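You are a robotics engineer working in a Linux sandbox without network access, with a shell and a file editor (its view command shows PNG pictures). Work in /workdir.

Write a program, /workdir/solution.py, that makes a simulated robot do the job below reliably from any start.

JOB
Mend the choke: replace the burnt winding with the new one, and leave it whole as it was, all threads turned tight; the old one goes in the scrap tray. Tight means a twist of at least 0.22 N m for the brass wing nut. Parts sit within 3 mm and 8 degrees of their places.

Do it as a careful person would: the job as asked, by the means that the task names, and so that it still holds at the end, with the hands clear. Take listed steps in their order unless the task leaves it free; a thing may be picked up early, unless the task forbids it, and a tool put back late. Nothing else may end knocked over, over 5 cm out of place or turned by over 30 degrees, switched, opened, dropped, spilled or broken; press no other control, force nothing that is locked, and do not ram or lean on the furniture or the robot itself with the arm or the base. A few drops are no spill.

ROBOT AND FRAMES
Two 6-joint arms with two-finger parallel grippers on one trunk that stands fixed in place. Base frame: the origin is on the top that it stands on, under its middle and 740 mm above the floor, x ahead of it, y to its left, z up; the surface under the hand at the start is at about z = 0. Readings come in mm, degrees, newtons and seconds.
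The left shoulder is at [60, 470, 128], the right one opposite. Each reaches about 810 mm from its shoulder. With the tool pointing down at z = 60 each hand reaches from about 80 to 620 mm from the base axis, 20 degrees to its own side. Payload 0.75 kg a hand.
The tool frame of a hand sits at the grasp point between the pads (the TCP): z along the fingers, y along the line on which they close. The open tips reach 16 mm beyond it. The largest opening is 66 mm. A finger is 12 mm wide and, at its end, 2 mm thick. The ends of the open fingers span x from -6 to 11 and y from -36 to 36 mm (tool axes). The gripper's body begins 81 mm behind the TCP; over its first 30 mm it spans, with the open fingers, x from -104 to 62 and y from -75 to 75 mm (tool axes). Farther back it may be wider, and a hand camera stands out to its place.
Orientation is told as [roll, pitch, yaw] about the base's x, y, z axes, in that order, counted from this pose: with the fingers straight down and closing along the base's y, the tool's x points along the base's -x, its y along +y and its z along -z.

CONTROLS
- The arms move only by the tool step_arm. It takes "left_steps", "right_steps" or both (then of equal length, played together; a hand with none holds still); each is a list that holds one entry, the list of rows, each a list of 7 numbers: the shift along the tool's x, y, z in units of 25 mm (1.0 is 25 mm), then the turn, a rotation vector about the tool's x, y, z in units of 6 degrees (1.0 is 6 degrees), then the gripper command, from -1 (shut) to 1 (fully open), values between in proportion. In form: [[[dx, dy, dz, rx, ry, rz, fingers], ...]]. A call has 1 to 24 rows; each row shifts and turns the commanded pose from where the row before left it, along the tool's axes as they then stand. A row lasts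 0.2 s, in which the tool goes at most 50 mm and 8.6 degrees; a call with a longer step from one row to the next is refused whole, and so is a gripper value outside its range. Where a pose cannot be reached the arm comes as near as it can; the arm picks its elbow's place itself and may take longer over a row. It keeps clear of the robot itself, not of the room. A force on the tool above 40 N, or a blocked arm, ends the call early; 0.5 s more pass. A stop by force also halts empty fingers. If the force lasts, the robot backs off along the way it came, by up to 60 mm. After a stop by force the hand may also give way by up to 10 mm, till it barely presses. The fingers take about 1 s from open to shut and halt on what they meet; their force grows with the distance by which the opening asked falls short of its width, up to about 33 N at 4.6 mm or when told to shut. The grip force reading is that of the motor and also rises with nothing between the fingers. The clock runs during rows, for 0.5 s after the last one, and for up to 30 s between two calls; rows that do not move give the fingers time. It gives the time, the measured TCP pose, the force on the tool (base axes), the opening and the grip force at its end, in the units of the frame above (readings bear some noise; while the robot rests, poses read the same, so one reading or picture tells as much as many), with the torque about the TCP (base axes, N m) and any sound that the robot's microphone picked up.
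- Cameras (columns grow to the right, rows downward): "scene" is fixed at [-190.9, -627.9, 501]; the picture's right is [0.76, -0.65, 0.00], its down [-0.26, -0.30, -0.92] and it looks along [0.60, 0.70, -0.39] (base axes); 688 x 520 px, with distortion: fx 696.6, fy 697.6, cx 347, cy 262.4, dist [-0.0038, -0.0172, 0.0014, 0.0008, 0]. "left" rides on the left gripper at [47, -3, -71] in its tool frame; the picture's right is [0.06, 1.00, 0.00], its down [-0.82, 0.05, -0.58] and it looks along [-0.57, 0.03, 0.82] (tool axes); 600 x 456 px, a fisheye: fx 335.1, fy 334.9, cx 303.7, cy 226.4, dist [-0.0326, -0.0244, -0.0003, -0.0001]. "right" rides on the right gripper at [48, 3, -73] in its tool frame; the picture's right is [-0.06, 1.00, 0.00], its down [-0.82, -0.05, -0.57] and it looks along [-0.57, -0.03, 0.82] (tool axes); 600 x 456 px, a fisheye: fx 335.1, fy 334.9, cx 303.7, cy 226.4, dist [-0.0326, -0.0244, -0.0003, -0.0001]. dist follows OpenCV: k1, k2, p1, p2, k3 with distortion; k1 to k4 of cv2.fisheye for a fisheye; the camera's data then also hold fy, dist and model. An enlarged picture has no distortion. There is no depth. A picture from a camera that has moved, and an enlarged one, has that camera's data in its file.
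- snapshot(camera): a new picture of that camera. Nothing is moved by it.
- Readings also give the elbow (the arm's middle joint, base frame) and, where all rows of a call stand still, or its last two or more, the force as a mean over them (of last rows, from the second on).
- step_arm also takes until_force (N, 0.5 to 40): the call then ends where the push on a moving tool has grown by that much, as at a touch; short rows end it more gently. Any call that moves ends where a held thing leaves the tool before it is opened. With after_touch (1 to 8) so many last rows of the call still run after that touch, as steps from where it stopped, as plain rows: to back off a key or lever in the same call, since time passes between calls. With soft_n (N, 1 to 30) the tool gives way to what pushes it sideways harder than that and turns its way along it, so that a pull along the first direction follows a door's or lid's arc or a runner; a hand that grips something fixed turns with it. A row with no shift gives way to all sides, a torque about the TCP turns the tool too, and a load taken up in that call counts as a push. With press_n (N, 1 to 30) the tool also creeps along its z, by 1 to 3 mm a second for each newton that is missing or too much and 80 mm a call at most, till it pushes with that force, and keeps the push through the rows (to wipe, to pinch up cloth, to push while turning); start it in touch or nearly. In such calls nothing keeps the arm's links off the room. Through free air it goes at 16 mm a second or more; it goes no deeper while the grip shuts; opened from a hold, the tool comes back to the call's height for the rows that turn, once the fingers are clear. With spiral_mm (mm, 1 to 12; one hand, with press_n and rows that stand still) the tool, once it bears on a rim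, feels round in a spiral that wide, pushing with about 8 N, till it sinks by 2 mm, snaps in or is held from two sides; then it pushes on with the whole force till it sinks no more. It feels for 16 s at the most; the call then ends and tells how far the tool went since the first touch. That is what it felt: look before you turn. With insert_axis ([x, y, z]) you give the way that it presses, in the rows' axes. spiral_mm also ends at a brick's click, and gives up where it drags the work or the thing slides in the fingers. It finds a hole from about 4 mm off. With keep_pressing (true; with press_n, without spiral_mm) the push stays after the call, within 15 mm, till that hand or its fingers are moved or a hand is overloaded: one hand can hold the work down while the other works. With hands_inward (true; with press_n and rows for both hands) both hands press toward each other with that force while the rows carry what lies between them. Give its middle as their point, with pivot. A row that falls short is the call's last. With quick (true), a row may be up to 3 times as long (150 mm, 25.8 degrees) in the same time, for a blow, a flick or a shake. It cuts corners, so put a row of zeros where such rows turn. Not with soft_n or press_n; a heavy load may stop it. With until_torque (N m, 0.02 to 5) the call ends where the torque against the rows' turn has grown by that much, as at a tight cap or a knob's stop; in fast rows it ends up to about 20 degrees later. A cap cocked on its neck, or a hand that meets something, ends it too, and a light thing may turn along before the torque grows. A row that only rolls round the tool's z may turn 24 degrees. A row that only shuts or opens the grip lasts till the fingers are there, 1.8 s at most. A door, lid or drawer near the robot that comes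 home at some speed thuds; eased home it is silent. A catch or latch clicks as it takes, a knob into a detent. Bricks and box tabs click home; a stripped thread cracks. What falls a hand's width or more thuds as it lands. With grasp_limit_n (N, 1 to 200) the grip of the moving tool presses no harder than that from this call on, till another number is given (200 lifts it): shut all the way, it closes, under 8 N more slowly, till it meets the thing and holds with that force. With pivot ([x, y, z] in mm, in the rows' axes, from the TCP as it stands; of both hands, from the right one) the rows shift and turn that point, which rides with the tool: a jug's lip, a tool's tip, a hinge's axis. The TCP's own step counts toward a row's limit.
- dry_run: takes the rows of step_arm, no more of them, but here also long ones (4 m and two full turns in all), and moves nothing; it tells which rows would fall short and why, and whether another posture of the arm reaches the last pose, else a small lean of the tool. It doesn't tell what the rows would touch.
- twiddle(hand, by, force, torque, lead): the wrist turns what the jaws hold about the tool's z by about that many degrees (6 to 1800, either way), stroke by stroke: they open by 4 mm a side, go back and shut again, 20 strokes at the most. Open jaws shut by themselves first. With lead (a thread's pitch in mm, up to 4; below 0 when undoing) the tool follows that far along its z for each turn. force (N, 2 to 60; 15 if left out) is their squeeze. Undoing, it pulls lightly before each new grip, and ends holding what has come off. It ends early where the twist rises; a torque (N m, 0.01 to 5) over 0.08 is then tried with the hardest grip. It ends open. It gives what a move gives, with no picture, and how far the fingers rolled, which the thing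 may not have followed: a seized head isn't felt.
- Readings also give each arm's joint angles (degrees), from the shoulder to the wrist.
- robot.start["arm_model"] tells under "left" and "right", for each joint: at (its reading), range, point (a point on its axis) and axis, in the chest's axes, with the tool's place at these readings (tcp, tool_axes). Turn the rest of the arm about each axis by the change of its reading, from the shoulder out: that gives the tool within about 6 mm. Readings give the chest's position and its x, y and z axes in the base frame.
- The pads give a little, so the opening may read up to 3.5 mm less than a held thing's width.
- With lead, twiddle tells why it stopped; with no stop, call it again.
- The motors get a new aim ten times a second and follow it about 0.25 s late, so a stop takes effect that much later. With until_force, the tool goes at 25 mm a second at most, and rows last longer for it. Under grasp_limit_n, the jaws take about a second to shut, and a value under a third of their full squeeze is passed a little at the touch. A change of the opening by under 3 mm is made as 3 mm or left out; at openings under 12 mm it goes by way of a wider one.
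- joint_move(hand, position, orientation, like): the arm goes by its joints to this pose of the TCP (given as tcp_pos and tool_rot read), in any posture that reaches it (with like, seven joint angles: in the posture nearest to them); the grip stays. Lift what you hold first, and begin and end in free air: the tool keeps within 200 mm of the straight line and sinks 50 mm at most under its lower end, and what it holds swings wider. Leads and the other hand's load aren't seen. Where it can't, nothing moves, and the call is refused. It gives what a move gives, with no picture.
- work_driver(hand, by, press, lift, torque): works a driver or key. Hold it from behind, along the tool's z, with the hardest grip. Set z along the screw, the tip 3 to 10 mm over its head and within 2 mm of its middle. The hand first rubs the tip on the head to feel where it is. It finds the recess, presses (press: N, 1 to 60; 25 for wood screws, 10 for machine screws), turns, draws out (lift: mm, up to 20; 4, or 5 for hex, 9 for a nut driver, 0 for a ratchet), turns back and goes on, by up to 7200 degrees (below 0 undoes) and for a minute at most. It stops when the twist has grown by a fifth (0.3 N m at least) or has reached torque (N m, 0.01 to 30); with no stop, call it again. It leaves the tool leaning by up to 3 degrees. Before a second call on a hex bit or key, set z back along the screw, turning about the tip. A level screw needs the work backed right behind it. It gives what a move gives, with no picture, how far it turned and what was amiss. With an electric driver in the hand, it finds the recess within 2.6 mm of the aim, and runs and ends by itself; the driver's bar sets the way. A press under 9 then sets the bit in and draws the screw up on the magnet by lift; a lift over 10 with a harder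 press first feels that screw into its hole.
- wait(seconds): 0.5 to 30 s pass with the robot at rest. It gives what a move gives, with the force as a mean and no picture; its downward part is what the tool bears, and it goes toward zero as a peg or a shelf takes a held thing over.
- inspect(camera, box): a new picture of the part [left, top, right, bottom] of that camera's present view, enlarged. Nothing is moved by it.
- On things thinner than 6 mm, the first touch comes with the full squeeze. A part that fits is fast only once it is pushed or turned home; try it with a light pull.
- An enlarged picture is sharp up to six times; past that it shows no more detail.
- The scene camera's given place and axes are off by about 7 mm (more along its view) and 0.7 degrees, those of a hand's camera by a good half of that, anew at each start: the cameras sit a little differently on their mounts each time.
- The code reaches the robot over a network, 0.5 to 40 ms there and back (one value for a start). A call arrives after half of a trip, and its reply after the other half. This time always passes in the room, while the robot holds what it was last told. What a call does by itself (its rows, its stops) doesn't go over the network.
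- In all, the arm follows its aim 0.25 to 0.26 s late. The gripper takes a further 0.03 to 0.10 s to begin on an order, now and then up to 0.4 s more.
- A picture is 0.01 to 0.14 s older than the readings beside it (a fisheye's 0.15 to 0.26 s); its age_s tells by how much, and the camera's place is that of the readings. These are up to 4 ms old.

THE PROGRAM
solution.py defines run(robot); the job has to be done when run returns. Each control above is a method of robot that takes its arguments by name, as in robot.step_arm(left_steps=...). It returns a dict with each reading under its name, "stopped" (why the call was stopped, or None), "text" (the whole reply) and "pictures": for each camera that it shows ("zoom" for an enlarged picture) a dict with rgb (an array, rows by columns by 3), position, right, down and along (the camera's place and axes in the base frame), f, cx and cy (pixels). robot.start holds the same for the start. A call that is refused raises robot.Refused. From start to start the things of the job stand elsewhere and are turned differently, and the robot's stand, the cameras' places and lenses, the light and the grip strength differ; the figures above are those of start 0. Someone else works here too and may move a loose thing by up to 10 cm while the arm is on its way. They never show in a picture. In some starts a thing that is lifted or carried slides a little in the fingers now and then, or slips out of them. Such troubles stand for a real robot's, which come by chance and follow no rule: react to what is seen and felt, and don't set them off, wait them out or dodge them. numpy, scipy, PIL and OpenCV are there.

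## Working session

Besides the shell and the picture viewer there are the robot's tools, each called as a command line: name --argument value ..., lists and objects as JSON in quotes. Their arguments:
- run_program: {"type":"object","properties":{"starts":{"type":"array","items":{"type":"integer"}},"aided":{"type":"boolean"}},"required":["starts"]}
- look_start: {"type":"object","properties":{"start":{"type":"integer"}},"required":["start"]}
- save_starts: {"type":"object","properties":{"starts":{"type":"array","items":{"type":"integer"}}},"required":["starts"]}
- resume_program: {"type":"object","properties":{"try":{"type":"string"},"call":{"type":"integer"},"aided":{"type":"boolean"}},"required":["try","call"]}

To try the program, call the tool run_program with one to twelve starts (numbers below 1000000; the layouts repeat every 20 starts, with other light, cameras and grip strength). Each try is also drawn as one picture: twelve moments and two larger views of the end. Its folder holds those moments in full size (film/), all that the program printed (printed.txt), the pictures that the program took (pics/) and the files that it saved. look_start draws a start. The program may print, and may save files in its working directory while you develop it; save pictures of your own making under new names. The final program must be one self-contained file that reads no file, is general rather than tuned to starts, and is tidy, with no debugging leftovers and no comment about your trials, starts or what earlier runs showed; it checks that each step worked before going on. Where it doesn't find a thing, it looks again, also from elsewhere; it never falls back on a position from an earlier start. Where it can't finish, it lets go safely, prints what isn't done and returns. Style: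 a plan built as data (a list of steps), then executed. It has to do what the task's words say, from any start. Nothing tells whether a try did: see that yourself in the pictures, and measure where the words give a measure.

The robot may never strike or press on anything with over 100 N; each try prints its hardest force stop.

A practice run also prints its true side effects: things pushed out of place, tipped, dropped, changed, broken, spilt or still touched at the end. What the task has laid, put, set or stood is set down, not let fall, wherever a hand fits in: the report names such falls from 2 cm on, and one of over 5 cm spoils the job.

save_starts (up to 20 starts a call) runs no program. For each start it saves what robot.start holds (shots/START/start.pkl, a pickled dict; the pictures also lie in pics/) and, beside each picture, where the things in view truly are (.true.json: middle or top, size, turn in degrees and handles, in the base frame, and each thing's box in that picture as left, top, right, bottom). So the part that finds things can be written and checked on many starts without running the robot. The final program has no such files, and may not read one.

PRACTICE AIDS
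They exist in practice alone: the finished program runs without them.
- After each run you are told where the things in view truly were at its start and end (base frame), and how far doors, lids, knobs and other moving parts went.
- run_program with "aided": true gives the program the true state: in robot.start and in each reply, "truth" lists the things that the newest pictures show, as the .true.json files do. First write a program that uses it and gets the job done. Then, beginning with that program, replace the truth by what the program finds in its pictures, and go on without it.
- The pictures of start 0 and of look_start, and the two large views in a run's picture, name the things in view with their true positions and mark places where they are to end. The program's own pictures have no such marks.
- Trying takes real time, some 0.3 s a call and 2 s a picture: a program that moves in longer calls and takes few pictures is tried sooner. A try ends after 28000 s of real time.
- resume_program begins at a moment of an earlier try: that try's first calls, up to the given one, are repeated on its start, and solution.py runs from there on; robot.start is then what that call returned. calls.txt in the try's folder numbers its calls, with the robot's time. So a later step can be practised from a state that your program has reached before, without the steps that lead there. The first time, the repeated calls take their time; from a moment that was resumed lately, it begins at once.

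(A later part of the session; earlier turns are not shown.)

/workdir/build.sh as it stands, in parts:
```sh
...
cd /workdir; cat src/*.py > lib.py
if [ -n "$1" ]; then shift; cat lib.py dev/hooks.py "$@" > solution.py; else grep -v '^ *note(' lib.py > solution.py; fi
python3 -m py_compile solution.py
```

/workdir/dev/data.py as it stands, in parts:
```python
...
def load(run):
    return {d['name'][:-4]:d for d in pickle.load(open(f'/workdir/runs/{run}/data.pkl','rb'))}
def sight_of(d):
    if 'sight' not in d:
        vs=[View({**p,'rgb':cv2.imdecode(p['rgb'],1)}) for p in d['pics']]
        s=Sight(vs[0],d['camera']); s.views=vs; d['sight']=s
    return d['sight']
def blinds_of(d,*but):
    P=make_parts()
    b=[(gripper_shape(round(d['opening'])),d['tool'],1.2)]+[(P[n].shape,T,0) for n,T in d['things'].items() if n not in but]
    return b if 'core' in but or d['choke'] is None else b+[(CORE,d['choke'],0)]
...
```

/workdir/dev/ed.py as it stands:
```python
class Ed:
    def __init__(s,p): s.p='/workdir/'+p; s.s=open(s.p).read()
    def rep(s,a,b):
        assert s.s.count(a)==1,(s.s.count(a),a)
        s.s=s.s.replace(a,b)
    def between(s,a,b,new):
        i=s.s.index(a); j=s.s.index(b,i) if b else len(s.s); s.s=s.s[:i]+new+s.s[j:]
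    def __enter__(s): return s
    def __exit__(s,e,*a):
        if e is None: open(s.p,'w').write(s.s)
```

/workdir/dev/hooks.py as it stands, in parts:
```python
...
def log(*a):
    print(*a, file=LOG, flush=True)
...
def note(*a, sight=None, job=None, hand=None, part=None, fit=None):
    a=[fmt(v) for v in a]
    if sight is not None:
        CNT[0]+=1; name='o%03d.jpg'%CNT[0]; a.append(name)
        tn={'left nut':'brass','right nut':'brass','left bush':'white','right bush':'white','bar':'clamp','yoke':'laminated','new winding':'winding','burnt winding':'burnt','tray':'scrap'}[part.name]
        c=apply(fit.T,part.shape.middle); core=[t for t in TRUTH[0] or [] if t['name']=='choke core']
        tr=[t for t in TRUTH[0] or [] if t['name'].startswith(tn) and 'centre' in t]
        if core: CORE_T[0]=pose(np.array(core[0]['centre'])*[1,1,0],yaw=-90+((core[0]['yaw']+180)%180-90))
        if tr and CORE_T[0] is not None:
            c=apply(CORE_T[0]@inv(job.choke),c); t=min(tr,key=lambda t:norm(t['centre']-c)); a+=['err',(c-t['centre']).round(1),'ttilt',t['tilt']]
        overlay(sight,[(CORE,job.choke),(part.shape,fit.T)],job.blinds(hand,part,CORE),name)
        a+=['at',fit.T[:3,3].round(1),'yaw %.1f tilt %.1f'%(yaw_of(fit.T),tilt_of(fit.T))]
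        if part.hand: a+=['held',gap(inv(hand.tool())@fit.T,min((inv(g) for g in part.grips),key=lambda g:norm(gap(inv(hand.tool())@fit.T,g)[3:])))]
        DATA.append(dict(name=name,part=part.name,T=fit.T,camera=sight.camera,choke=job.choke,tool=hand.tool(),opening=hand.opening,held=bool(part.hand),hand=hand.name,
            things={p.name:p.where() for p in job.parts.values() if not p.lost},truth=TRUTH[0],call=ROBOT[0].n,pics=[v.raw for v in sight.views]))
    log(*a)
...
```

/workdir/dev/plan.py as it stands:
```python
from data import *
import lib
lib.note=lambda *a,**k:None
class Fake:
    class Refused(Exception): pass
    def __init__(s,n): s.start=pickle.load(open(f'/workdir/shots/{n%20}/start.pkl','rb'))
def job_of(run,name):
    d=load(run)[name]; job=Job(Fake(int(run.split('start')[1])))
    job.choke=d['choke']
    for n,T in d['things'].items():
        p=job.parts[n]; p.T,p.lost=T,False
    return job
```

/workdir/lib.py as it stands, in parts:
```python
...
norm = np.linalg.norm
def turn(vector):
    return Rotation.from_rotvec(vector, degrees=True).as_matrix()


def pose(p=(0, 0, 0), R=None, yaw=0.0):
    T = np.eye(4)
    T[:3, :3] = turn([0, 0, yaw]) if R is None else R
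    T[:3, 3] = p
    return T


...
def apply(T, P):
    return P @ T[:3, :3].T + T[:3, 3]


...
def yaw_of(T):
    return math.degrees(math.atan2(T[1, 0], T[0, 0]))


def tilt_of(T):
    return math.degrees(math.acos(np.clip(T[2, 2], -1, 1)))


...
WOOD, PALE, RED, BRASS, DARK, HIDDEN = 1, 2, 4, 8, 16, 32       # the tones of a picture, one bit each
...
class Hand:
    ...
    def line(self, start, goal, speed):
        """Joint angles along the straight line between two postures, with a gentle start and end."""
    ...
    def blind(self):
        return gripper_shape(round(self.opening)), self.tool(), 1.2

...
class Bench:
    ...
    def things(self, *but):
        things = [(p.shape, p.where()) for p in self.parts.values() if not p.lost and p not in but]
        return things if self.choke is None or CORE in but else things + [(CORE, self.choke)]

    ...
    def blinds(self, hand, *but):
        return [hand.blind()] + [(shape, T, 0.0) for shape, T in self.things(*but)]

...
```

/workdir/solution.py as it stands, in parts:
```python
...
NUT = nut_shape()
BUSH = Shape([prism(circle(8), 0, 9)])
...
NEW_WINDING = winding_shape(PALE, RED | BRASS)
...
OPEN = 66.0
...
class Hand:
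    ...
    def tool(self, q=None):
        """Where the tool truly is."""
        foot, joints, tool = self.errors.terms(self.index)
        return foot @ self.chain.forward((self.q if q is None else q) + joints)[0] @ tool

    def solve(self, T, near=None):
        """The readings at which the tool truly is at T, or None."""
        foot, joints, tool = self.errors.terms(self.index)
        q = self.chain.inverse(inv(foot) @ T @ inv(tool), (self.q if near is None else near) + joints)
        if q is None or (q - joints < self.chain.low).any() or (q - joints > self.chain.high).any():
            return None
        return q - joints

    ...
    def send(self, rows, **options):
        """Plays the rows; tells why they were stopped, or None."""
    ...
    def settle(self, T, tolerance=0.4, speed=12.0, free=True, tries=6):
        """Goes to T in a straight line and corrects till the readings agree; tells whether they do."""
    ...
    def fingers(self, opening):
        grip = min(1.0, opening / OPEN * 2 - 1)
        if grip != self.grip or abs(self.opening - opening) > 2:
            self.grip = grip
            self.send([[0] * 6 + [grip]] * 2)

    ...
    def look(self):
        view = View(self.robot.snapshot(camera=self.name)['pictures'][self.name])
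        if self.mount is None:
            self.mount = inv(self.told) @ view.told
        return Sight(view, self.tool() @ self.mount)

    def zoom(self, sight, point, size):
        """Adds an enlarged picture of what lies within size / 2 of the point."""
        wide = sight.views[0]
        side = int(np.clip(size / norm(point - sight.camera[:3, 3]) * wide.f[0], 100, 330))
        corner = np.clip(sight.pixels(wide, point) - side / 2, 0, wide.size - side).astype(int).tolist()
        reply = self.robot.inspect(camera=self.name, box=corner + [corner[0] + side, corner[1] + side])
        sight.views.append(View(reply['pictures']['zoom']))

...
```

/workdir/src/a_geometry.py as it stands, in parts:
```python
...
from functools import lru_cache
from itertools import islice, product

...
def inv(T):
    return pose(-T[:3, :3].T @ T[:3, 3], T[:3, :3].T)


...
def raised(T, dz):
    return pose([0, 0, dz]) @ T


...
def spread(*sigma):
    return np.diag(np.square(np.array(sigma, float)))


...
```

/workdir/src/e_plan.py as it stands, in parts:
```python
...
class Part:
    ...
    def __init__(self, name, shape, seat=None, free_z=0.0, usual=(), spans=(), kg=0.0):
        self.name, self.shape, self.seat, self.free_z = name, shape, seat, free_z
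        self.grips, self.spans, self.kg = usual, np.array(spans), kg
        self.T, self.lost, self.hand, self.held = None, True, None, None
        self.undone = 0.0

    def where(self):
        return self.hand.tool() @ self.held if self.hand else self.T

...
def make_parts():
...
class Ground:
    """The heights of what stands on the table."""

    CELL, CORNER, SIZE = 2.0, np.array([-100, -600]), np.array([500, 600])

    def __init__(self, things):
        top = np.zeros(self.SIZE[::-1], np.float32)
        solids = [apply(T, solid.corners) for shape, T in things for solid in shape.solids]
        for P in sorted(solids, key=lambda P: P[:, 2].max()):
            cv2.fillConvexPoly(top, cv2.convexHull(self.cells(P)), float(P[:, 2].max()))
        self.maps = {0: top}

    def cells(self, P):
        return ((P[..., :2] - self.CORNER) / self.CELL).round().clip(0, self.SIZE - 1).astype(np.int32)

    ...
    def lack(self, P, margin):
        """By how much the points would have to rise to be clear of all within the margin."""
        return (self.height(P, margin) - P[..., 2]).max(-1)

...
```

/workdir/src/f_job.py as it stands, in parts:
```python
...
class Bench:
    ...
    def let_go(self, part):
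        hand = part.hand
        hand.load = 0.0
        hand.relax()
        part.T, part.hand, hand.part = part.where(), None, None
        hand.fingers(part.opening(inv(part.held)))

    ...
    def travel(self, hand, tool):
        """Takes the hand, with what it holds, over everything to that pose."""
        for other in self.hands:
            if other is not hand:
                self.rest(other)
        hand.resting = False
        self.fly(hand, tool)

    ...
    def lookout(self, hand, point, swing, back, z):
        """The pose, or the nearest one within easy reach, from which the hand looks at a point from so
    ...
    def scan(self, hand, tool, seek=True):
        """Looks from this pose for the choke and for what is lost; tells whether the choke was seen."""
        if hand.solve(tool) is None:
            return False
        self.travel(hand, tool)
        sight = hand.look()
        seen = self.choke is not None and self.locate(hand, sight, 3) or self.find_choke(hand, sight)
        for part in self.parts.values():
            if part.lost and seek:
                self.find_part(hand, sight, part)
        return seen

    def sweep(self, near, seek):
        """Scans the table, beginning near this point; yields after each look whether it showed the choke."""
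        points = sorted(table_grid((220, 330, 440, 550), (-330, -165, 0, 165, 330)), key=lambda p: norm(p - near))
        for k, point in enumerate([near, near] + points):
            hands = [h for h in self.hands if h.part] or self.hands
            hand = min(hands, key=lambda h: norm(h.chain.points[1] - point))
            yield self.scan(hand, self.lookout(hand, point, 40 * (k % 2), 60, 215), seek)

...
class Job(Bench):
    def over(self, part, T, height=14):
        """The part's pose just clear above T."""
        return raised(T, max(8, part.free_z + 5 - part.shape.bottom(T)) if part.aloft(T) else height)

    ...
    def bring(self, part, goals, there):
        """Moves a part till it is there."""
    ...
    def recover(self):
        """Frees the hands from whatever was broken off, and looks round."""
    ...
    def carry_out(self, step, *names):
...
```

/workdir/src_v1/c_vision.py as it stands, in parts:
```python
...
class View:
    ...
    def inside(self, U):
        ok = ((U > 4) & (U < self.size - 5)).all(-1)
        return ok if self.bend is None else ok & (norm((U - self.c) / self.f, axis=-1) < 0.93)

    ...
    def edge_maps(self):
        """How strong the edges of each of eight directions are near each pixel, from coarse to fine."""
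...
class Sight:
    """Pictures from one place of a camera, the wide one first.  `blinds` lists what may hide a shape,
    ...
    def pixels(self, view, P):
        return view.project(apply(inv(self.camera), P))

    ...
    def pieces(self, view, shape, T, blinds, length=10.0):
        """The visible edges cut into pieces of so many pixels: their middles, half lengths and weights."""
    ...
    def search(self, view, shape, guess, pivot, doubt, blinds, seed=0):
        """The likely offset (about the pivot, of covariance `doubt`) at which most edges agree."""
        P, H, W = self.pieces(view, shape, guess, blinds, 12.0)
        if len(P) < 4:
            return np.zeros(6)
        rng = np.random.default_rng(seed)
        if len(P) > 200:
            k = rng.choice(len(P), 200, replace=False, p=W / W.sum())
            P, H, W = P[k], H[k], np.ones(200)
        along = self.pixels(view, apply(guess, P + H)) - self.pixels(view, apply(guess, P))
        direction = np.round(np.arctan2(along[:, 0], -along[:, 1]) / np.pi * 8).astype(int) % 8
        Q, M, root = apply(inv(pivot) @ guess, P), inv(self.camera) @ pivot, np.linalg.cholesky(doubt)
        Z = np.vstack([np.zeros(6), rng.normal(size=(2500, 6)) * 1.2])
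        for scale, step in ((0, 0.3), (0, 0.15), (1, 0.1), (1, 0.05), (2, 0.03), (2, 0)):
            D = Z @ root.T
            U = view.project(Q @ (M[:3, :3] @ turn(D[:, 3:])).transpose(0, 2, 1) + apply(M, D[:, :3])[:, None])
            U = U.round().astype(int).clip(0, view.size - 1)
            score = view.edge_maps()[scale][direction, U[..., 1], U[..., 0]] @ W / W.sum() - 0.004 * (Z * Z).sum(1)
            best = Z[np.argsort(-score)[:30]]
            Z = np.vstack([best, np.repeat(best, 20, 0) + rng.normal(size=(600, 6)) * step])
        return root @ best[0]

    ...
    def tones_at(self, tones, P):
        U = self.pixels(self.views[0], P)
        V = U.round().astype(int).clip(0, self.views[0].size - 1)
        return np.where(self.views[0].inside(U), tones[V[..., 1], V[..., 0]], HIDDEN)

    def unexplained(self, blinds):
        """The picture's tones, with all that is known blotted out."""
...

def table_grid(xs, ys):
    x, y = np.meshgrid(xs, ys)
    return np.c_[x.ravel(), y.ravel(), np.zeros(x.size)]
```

View /tmp/m.png

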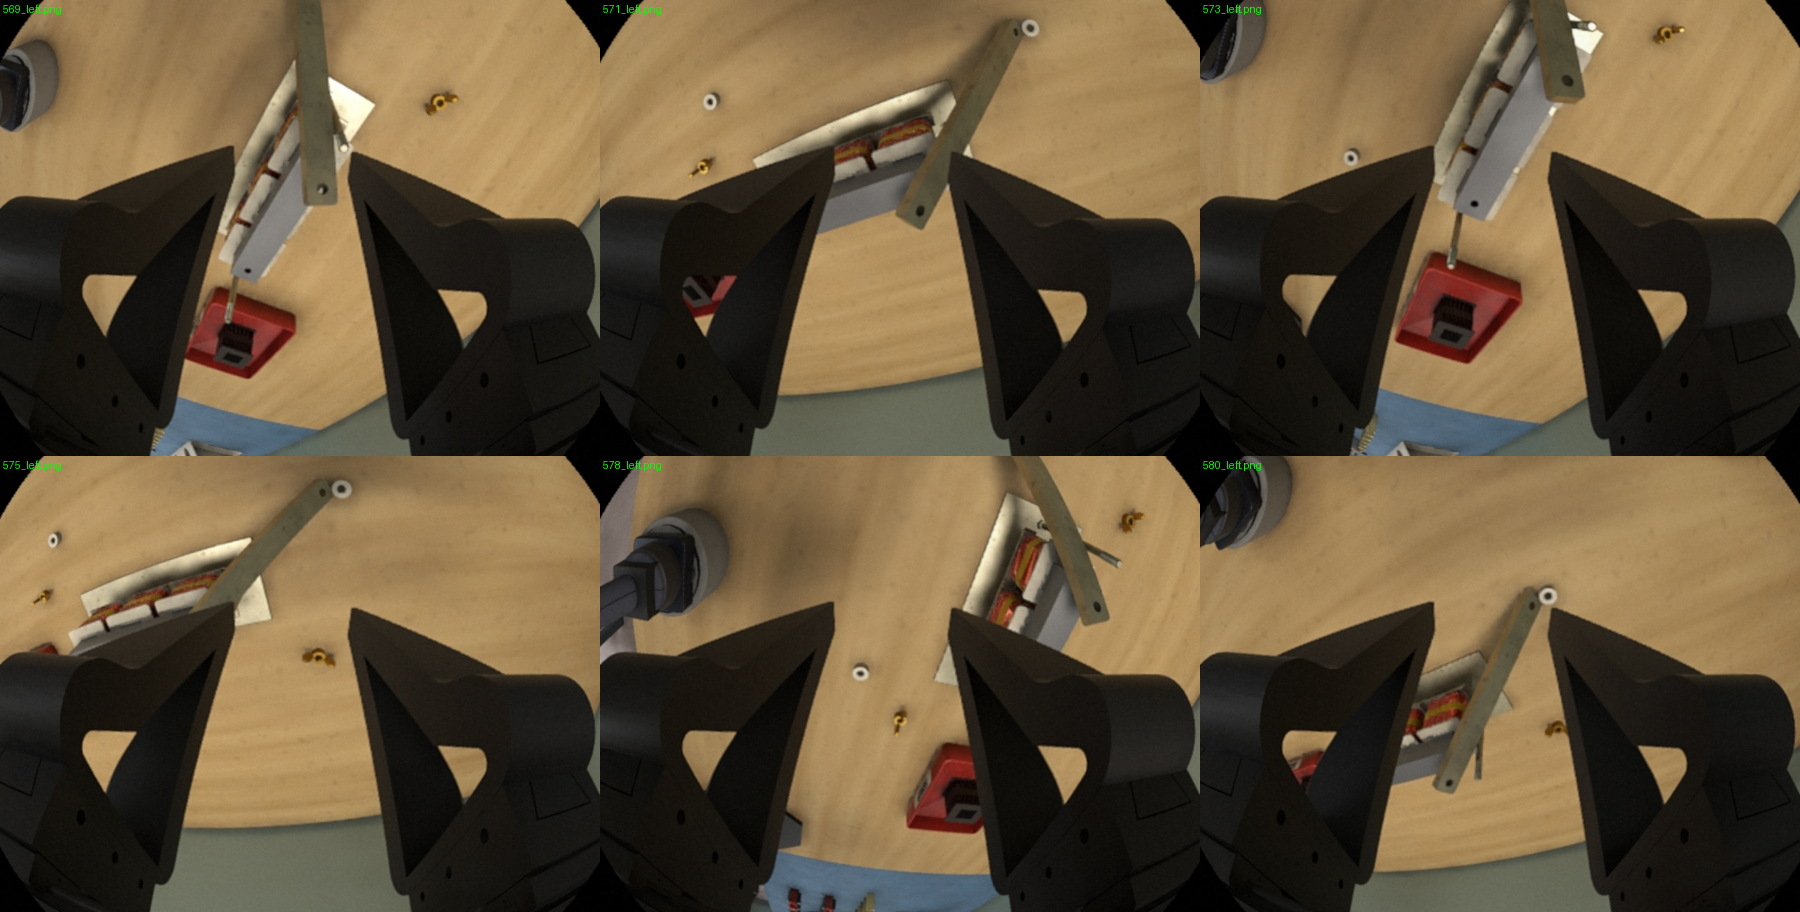

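```bash
cd /workdir && python3 - <<'E'
import sys; sys.path.insert(0,'dev')
from ed import Ed
with Ed('src/c_vision.py') as e:
    e.rep('''

def table_grid(xs, ys):''','''
    def strange_edges(self, blinds):
        """The edge maps without the edges of known things, and with middling values behind the gripper."""
        view, (gripper, *known) = self.views[0], blinds
        strange = np.ones((8, *view.size[::-1]), np.float32)
        for shape, T, _ in known:
            P, H, _ = self.pieces(view, shape, T, [blind for blind in blinds if blind[1] is not T])
            A, B = [self.pixels(view, apply(T, ends)) for ends in (P - H, P + H)]
            for a, b, k in zip(A.round().astype(int), B.round().astype(int), direction_of(B - A)):
                for layer in (k - 1, k, k + 1):
                    cv2.line(strange[layer % 8], a, b, 0.35, 7)
        behind = self.unexplained([gripper]) == HIDDEN
        return [np.where(behind, 0.25, edges * strange) for edges in view.edge_maps()]

    def rummage(self, shape, last, ground, blinds, count=10):
        """Likely poses of a shape that was last at that pose and now lies anyhow: on its side, leaning, or
        on other things.  Random poses are laid on the ground, and the best of them are bred."""
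        view, rng, eye = self.views[0], np.random.default_rng(0), self.camera[:3, 3]
        plain, strange, maps = self.unexplained(blinds[:1]), self.unexplained(blinds), self.strange_edges(blinds)
        body = np.vstack([s.skin for s in shape.solids])
        skin = rng.choice(len(body), 40, replace=False)
        body, tone = body[skin] - shape.middle, np.concatenate([np.full(len(s.skin), s.tone) for s in shape.solids])[skin]
        E = shape.edges[shape.edges[:, 12] > 0]
        length = np.r_[0, np.cumsum(norm(E[:, 3:6] - E[:, :3], axis=1))]
        k, share = np.divmod(np.interp((np.arange(90) + 0.5) / 90 * length[-1], length, np.arange(len(length))), 1)
        E = E[k.astype(int)]
        run = E[:, 3:6] - E[:, :3]
        edge, run = E[:, :3] + run * share[:, None] - shape.middle, run / norm(run, axis=1)[:, None]

        def placed(R, p, P):
            return P @ R.transpose(0, 2, 1) + p[:, None]

        def by_tones(P):
            seen, new = self.tones_at(plain, P), self.tones_at(strange, P) != HIDDEN
            return np.select([seen == HIDDEN, seen & tone > 0], [0.1, 0.4 + 0.6 * new], -1.0).mean(1)

        def by_edges(R, p, edges):
            U, V = [self.pixels(view, placed(R, p, P)) for P in (edge, edge + run)]
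            ray = np.einsum('nji,nj->ni', R, eye - p)[:, None] - edge
            front = ((ray * E[:, 6:9]).sum(2) > 0) | ((ray * E[:, 9:12]).sum(2) > 0)
            u, v = U.round().astype(int).clip(0, view.size - 1).transpose(2, 0, 1)
            return (np.where(view.inside(U), edges[direction_of(V - U), v, u], 0.25) * front).sum(1) / front.sum(1)

        n = 240000
        p = np.where(rng.random((n, 1)) < 0.6, apply(last, shape.middle) + rng.normal(size=(n, 3)) * [50, 50, 0],
                     rng.uniform([110, -440, 0], [660, 440, 0], (n, 3)))
        yaw = np.where(rng.random(n) < 0.4, yaw_of(last) + 12 * rng.normal(size=n), rng.uniform(0, 360, n))
        tilt = rng.normal(size=(n, 2)) * rng.choice([0, 8, 30], (n, 2)) + rng.choice([0, 0, 90], (n, 1)) * [1, 0]
        R = Rotation.from_euler('xyz', np.c_[tilt, yaw], degrees=True).as_matrix()
        score = np.zeros(n)
        for i in np.split(np.arange(n), 24):
            P = placed(R[i], p[i], body)
            rise = ground.lack(P, 0)[:, None] * [0, 0, 1]
            p[i] += rise
            score[i] = by_tones(P + rise[:, None])
        size = np.ptp(shape.points, axis=0)
        stride = np.r_[2 + size / 20, np.degrees(5 / np.array([size[1:].max(), size[0], size[0]]))]
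        for scale, step, keep in [(0, 2, 6000), (0, 2, 1500)] + [(0, 1.5, 500)] * 5 + [(1, 0.8, 300)] * 5 + [(2, 0.4, 150)] * 4:
            order = np.argsort(-score)[:30000]
            kind = np.c_[p[order] / (8 + shape.radius / 8), 5 * R[order, :, 0] * np.sign(R[order, :1, 0]), 2 * abs(R[order, 2, 2])]
            best = order[np.sort(np.unique(kind.round(), axis=0, return_index=True)[1])[:keep]]
            R, p = np.repeat(R[best], max(4, 5000 // keep), 0), np.repeat(p[best], max(4, 5000 // keep), 0)
            D = rng.normal(size=(len(p), 7)) * step * rng.random((len(p), 1))
            D[::max(4, 5000 // keep)] = 0
            p = p + np.einsum('nij,nj->ni', R, D[:, :3] * stride[:3]) + (p - eye) * D[:, 6:] * 0.04
            R = R @ turn(D[:, 3:6] * stride[3:])
            P = placed(R, p, body)
            sunk = ground.lack(P, 0)
            score = by_edges(R, p, maps[scale]) + 0.3 * by_tones(P) - 0.01 * (sunk - 3).clip(0) + 0.002 * sunk.clip(None, 0)
        found = []
        for i in np.argsort(-score):
            T = pose(p[i], R[i]) @ pose(-shape.middle)
            if all(norm(p[i] - apply(F, shape.middle)) > shape.radius / 4 or abs(T[:3, :3].T @ F[:3, :3]).diagonal().min() < 0.96
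                   for F in found):
                found.append(T)
                note('    rummage', score[i], p[i], yaw_of(T), tilt_of(T))
            if len(found) == count:
                break
        return found


def direction_of(along):
    """Which of the eight edge maps belongs to an edge that runs this way in the picture."""
    return np.round(np.arctan2(along[..., 0], -along[..., 1]) / np.pi * 8).astype(int) % 8


def table_grid(xs, ys):''')
    e.rep('''        along = self.pixels(view, apply(guess, P + H)) - self.pixels(view, apply(guess, P))
        direction = np.round(np.arctan2(along[:, 0], -along[:, 1]) / np.pi * 8).astype(int) % 8
''','''        direction = direction_of(self.pixels(view, apply(guess, P + H)) - self.pixels(view, apply(guess, P)))
''')
with Ed('src/e_plan.py') as e:
    e.rep('''    def __init__(self, things):
        top =''','''    def __init__(self, things, thinnest=1):
        top =''')
    e.rep('''        self.maps = {0: top}
''','''        self.maps = {0: cv2.morphologyEx(top, cv2.MORPH_OPEN, np.ones((thinnest, thinnest)))}
''')
    e.rep('''    """The heights of what stands on the table."""''','''    """The heights of what stands on the table, but for what is thinner than so many cells."""''')
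E
./build.sh dev; cat > dev/t8.py <<'E'
from plan import *
import time
def wide(d):
    s=sight_of(d); return Sight(s.views[0],s.camera)
def diff(shape,A,B):
    return norm(apply(A,shape.middle)-apply(B,shape.middle)), np.degrees(np.arccos(abs(A[:3,:3].T@B[:3,:3]).diagonal().min().clip(0,1)))
if __name__=='__main__':
  D=load(sys.argv[1]); P=make_parts()
  for name in sys.argv[2:]:
    d=D[name]; s=wide(d)
    for pn in ('bar','yoke','new winding'):
        if pn not in d['things']: continue
        T=d['things'][pn]; sh=P[pn].shape; bl=blinds_of(d,pn)
        vis=(s.tones_at(s.unexplained(bl[:1]),apply(T,sh.points))!=HIDDEN).mean()
        if vis<0.5: continue
        g=Ground([(a,b) for a,b,_ in bl[1:]],5); t=time.time()
        F=s.rummage(sh,pose([30,30,50],yaw=0)@T,g,bl)
        e=np.array([diff(sh,f,T) for f in F]); k=np.argmin(e[:,0]+e[:,1])
        print(name,pn,T[:3,3].round(),'vis %.2f'%vis,'rank',k,e[k].round(1),'%.1fs'%(time.time()-t))
E
cd dev; python3 t8.py 020_start47 o003 o004 o020 o054 o055 o058 o060 o064 o068 o072 o080 o084
```

```text
o003 bar [377.  75.  96.] vis 0.91 rank 9 [15.4 26.7] 6.8s
o003 yoke [377.  75.  74.] vis 1.00 rank 5 [157.9  82.6] 6.6s
o004 bar [377.  75.  96.] vis 0.97 rank 8 [ 9.4 20.8] 6.3s
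o004 yoke [377.  75.  74.] vis 1.00 rank 6 [29.3 17.3] 6.2s
o004 new winding [428. 250.   2.] vis 0.64 rank 1 [7.7 9. ] 6.0s
o020 new winding [428. 250.   2.] vis 0.64 rank 4 [8.4 5.6] 6.3s
o054 bar [205. 180.  -2.] vis 0.67 rank 0 [1.7 9.2] 6.2s
o055 yoke [377.  75.  74.] vis 0.91 rank 0 [2.5 4.8] 6.2s
o058 yoke [520. 300.  52.] vis 0.82 rank 0 [41.  50.5] 6.1s
o072 new winding [428. 249.   0.] vis 1.00 rank 2 [69.5 21.7] 6.1s
o080 yoke [377.  74.  93.] vis 0.82 rank 6 [51.5 87.6] 6.3s
o080 new winding [376.  75.  26.] vis 0.89 rank 6 [223.7  66.2] 6.0s
o084 yoke [377.  74.  73.] vis 0.91 rank 1 [1.9 6.8] 6.6s
o084 new winding [376.  75.  26.] vis 0.99 rank 8 [150.8  49.4] 7.3s/workdir/lib.py:533: RuntimeWarning: invalid value encountered in divide
  return (np.where(view.inside(U), edges[direction_of(V - U), v, u], 0.25) * front).sum(1) / front.sum(1)
```

```bash
cd /workdir && python3 - <<'E'
import sys; sys.path.insert(0,'dev')
from ed import Ed
with Ed('src/c_vision.py') as e:
    e.between('''
    def rummage(self''','''def direction_of''','''

class Rummage:
    """The search for a shape that lies anyhow: on its side, leaning, or on other things.  Random poses are
    laid on the ground, and those that agree best with the picture are bred.  Poses are kept as arrays:
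    R of the shape's axes and p of its middle."""

    def __init__(self, sight, shape, ground, blinds):
        self.sight, self.shape, self.ground = sight, shape, ground
        self.eye, self.rng = sight.camera[:3, 3], np.random.default_rng(0)
        self.tones, self.strange = sight.unexplained(blinds[:1]), sight.unexplained(blinds)
        self.maps = sight.strange_edges(blinds)
        skin = np.vstack([np.c_[solid.skin - shape.middle, np.full(len(solid.skin), solid.tone)] for solid in shape.solids])
        skin = self.rng.choice(skin, 40, replace=False)
        self.skin, self.tone = skin[:, :3], skin[:, 3].astype(int)
        E = shape.edges[shape.edges[:, 12] > 0]
        length = np.r_[0, np.cumsum(norm(E[:, 3:6] - E[:, :3], axis=1))]
        k, share = np.divmod(np.interp((np.arange(90) + 0.5) / 90 * length[-1], length, np.arange(len(length))), 1)
        E = E[k.astype(int)]
        run, self.normals = E[:, 3:6] - E[:, :3], (E[:, 6:9], E[:, 9:12])
        self.edge, self.run = E[:, :3] + run * share[:, None] - shape.middle, run / norm(run, axis=1)[:, None]

    def by_tones(self, P):
        seen, new = self.sight.tones_at(self.tones, P), self.sight.tones_at(self.strange, P) != HIDDEN
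        return np.select([seen == HIDDEN, seen & self.tone > 0], [0.1, 0.4 + 0.6 * new], -1.0).mean(1)

    def by_edges(self, R, p, scale):
        view = self.sight.views[0]
        U, V = [self.sight.pixels(view, placed(R, p, P)) for P in (self.edge, self.edge + self.run)]
        ray = np.einsum('nji,nj->ni', R, self.eye - p)[:, None] - self.edge
        front = np.logical_or(*[(ray * normal).sum(2) > 0 for normal in self.normals])
        u, v = U.round().astype(int).clip(0, view.size - 1).transpose(2, 0, 1)
        strength = np.where(view.inside(U), self.maps[scale][direction_of(V - U), v, u], 0.25)
        return (strength * front).sum(1) / (front.sum(1) + 1)

    def scatter(self, last, n=10000):
        """Poses on the ground, most of them near the last one, and their scores."""
        rng = self.rng
        p = np.where(rng.random((n, 1)) < 0.6, apply(last, self.shape.middle) + rng.normal(size=(n, 3)) * [50, 50, 0],
                     rng.uniform([110, -440, 0], [660, 440, 0], (n, 3)))
        yaw = np.where(rng.random(n) < 0.4, yaw_of(last) + 12 * rng.normal(size=n), rng.uniform(0, 360, n))
        tilt = rng.normal(size=(n, 2)) * rng.choice([0, 8, 30], (n, 2)) + rng.choice([0, 0, 90], (n, 1)) * [1, 0]
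        R = Rotation.from_euler('xyz', np.c_[tilt, yaw], degrees=True).as_matrix()
        p[:, 2] += self.ground.lack(placed(R, p, self.skin), 0)
        return R, p, self.by_tones(placed(R, p, self.skin))

    def breed(self, R, p, score, keep, step, scale):
        """Variations on the best poses, each of another kind, and their scores."""
        order, size = np.argsort(-score)[:30000], np.ptp(self.shape.points, axis=0)
        kind = np.c_[p[order] / (8 + size[0] / 16), 5 * R[order, :, 0] * np.sign(R[order, :1, 0]), 2 * abs(R[order, 2, 2])]
        best = order[np.sort(np.unique(kind.round(), axis=0, return_index=True)[1])[:keep]]
        parents = np.tile(best, max(4, 5000 // keep))
        D = self.rng.normal(size=(len(parents), 7)) * self.rng.uniform(0, step, (len(parents), 1))
        D[:len(best)] = 0
        R, p = R[parents], p[parents]
        p = p + np.einsum('nij,nj->ni', R, D[:, :3] * (2 + size / 20)) + (p - self.eye) * D[:, 6:] * 0.04
        R = R @ turn(np.degrees(D[:, 3:6] * 5 / [size[1], size[0], size[0]]))
        P = placed(R, p, self.skin)
        sunk = self.ground.lack(P, 0)
        return R, p, self.by_edges(R, p, scale) + 0.3 * self.by_tones(P) - 0.01 * (sunk - 3).clip(0) + 0.002 * sunk.clip(None, 0)

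    def poses(self, last, count=10):
        R, p, score = map(np.concatenate, zip(*[self.scatter(last) for _ in range(24)]))
        for stage in [(6000, 2, 0), (1500, 2, 0)] + [(500, 1.5, 0)] * 5 + [(300, 0.8, 1)] * 5 + [(150, 0.4, 2)] * 4:
            R, p, score = self.breed(R, p, score, *stage)
        best = []
        for i in np.argsort(-score):
            if len(best) < count and all(norm(p[i] - p[k]) > self.shape.radius / 4
                                         or abs(R[i].T @ R[k]).diagonal().min() < 0.96 for k in best):
                best.append(i)
        return [pose(p[i], R[i]) @ pose(-self.shape.middle) for i in best]


def placed(R, p, P):
    return P @ R.transpose(0, 2, 1) + p[:, None]


''')
with Ed('src/f_job.py') as e:
    e.rep('''        for k, point in enumerate([near, near] + points):
            hands = [h for h in self.hands if h.part] or self.hands
            hand = min(hands, key=lambda h: norm(h.chain.points[1] - point))
            yield self.scan(hand, self.lookout(hand, point, 40 * (k % 2), 60, 215), seek)''','''        for point, swing in zip([near] * 3 + points, cycle((0, 50, -40))):
            hands = [h for h in self.hands if h.part] or self.hands
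            hand = min(hands, key=lambda h: norm(h.chain.points[1] - point))
            yield self.scan(hand, self.lookout(hand, point, swing, 20, 225), seek)''')
    e.rep('''        self.travel(hand, tool)
        sight = hand.look()
        seen =''','''        self.travel(hand, tool)
        if not hand.part:
            hand.fingers(OPEN)
        sight = hand.look()
        seen =''')
with Ed('src/a_geometry.py') as e:
    e.rep("import islice, product","import cycle, islice, product")
with Ed('dev/hooks.py') as e:
    e.rep("        if part.hand: a+=['held'","        if part.hand and part.grips: a+=['held'")
E
cat > dev/drops.py <<'E'

# ======== drop harness
TN={'left nut':'brass','right nut':'brass','left bush':'white','right bush':'white','bar':'clamp','yoke':'laminated','new winding':'winding','burnt winding':'burnt','tray':'scrap'}
LOOKS=[]; ST=dict(skip=0,drop=False,n=0,oracle=True)
def truth_of(job,part):
    core=[t for t in TRUTH[0] or [] if t['name']=='choke core']
    if core: CORE_T[0]=pose(np.array(core[0]['centre'])*[1,1,0],yaw=-90+((core[0]['yaw']+180)%180-90))
    M=job.choke@inv(CORE_T[0])
    others=[apply(p.T,p.shape.middle) for p in job.parts.values() if p is not part and p.T is not None and TN[p.name]==TN[part.name]]
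    if part.shape is NEW_WINDING: others+=[apply(job.choke,np.array([x,0,49.])) for x in (-52,52)]
    ts=[(apply(M,np.array(t['centre'])),t) for t in TRUTH[0] or [] if t['name'].startswith(TN[part.name]) and 'centre' in t]
    ts=[(c,t) for c,t in ts if all(norm(c-o)>12 for o in others)]
    return ts[0] if ts else None
def upright(part,T):
    if part.shape is not NUT and T[2,2]<0: T=T@pose(part.shape.middle)@pose(R=turn([180,0,0]))@pose(-part.shape.middle)
    return T
def oracle(job,hand,sight,part,c,t):
    blinds=job.blinds(hand,part); sh=part.shape
    if sight.tones_at(sight.unexplained(blinds[:1]),c[None])[0]==HIDDEN: return None
    close=Sight(sight.views[0],sight.camera); hand.zoom(close,c,25+2*sh.radius)
    rm=Rummage(sight if sh.radius>30 else Sight(close.views[1],sight.camera),sh,None,blinds); rng=rm.rng; n=20000
    az=rng.uniform(0,6.283,n); R=turn(np.c_[np.cos(az),np.sin(az),0*az]*(t['tilt']+rng.normal(size=(n,1))))@turn(rng.uniform(0,360,(n,1))*[0,0,1])
    p=c+rng.normal(size=(n,3))*1.0; s=rm.by_edges(R,p,0); fits=[]; used=[]
    for i in np.argsort(-s)[:400]:
        if len(used)<6 and all(abs(R[i].T@R[k]).diagonal().min()<0.97 for k in used):
            used.append(i); fits.append(close.fit(sh,pose(p[i],R[i])@pose(-sh.middle),pose(c),spread(1.5,1.5,1.5,4,4,4),blinds,2))
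    fit=max(fits,key=lambda f:f.score)
    note('  oracle',part.name,np.array([f.score for f in fits]),fit.amount,sight=close,job=job,hand=hand,part=part,fit=fit)
    return upright(part,fit.T) if fit.score>0.55 and fit.amount>8 else None
_find=Job.find_part
def find_part(job,hand,sight,part):
    if part.T is None: return _find(job,hand,sight,part)
    tr=truth_of(job,part); last=part.T
    rec=dict(n=ST['n'],part=part.name,last=last,camera=sight.camera,choke=job.choke,tool=hand.tool(),opening=hand.opening,things={p.name:p.where() for p in job.parts.values() if not p.lost},
        pics=[sight.views[0].raw],tr=tr,T=None,found=None)
    LOOKS.append(rec); log('  look',len(LOOKS)-1,part.name,tr and (tr[0].round(),tr[1]['yaw'],tr[1]['tilt']))
    if not ST['oracle']:
        _find(job,hand,sight,part); rec['found']=None if part.lost else part.T
        if not part.lost: log('  FOUND',part.name,'err',tr and (apply(part.T,part.shape.middle)-tr[0]).round(1),'tilt %.0f'%tilt_of(part.T),tr and tr[1]['tilt'])
        return
    if tr: rec['T']=oracle(job,hand,sight,part,*tr)
    ST['skip']-=1
    good=[r['T'] for r in LOOKS if r['n']==ST['n'] and r['T'] is not None]
    if ST['skip']<=0 and good: part.T,part.lost=good[-1],False; ST['n']+=1
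Job.find_part=find_part
class Dropped(Exception): pass
RNG=[None]
def drop(job,part,T):
    hand=part.hand; rng=RNG[0]; over=raised(job.over(part,T),6)
    for _ in range(20):
        a=rng.choice([-90,90])+(rng.uniform(-90,90) if part.shape.radius<30 else rng.normal()*3); u=rng.uniform(2,55)
        D=pose(job.choke[:3,:3]@turn([0,0,a])@[u,0,0])@over@pose(yaw=rng.normal())
        q=hand.solve(D@inv(part.held))
        if q is not None and q[2]>20: break
    job.travel(hand,D@inv(part.held)); hand.settle(D@inv(part.held),1.5)
    log('DROP',part.name,(inv(job.choke)@part.where())[:3,3].round())
    job.let_go(part); hand.send([[0]*6+[hand.grip]]*5); part.lost=True; ST['skip']=3
    raise Dropped
_fit_in=Job.fit_in
Job.fit_in=lambda job,part,T: drop(job,part,T) if ST['drop'] else _fit_in(job,part,T)
def dropper(job,part):
    seat=job.choke@part.seat
    ST['drop']=True
    try:
        if part.lost: job.recover()
        job.bring(part,[seat@pose(yaw=y) for y in ((0,180,90,-90) if part.shape in (NUT,BUSH) else (0,180))],lambda:False)
    except Dropped:
        job.recover()
    finally: ST['drop']=False
Job.dropper=dropper
DPLAN=[('survey',),('undo','left nut'),('dropper','left nut'),('park','left nut'),('dropper','left bush'),('dropper','left bush'),('park','left bush'),
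  ('undo','right nut'),('park','right nut'),('park','right bush')]+[('dropper','bar')]*4+[('park','bar')]+[('dropper','yoke')]*4+[('park','yoke'),('scrap','burnt winding')]+[('dropper','new winding')]*3+[('seat','new winding'),('clear',)]
def _run(robot):
    job=Job(robot); RNG[0]=np.random.default_rng(int(abs(robot.start['left_tcp_pos'][0])*100)); bad=set()
    for step in DPLAN:
        if step[1:] and step[1] in bad: continue
        try: job.carry_out(*step)
        except Failed as why:
            log('FAILED',step,why); print('failed',step,why)
            if not step[1:]: break
            bad.add(step[1]); p=job.parts[step[1]]; ST['n']+=1
            if p.hand: job.let_go(p)
            if p.lost: p.lost=False; p.T=pose([900,0,0])
        pickle.dump(LOOKS,open('looks.pkl','wb'))
E
./build.sh dev dev/drops.py && grep -n "seated" dev/hooks.py; python3 -m pyflakes solution.py 2>&1 | head
```

```text
python3.13: No module named pyflakes
```

```bash
cd /workdir && ls && wc -l src/*.py dev/*.py
```

```text
__pycache__
build.sh
dev
lib.py
pics
runs
shots
solution.py
src
src_v1
start0
   176 src/a_geometry.py
    78 src/b_shapes.py
   337 src/c_vision.py
   269 src/d_arm.py
   141 src/e_plan.py
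   636 src/f_job.py
    65 dev/arm1.py
    45 dev/base.py
    52 dev/data.py
    84 dev/drops.py
    10 dev/ed.py
    36 dev/geofit.py
    76 dev/hooks.py
    26 dev/kin.py
    30 dev/model.py
    18 dev/mont.py
    13 dev/pickerr.py
    12 dev/plan.py
    21 dev/plot.py
    13 dev/slides.py
    14 dev/stack.py
    36 dev/t1.py
    44 dev/t2.py
    25 dev/t3.py
    17 dev/t4.py
    21 dev/t5.py
    25 dev/t6.py
    30 dev/t7.py
    19 dev/t8.py
    10 dev/track.py
   200 dev/vis.py
  2579 total
```

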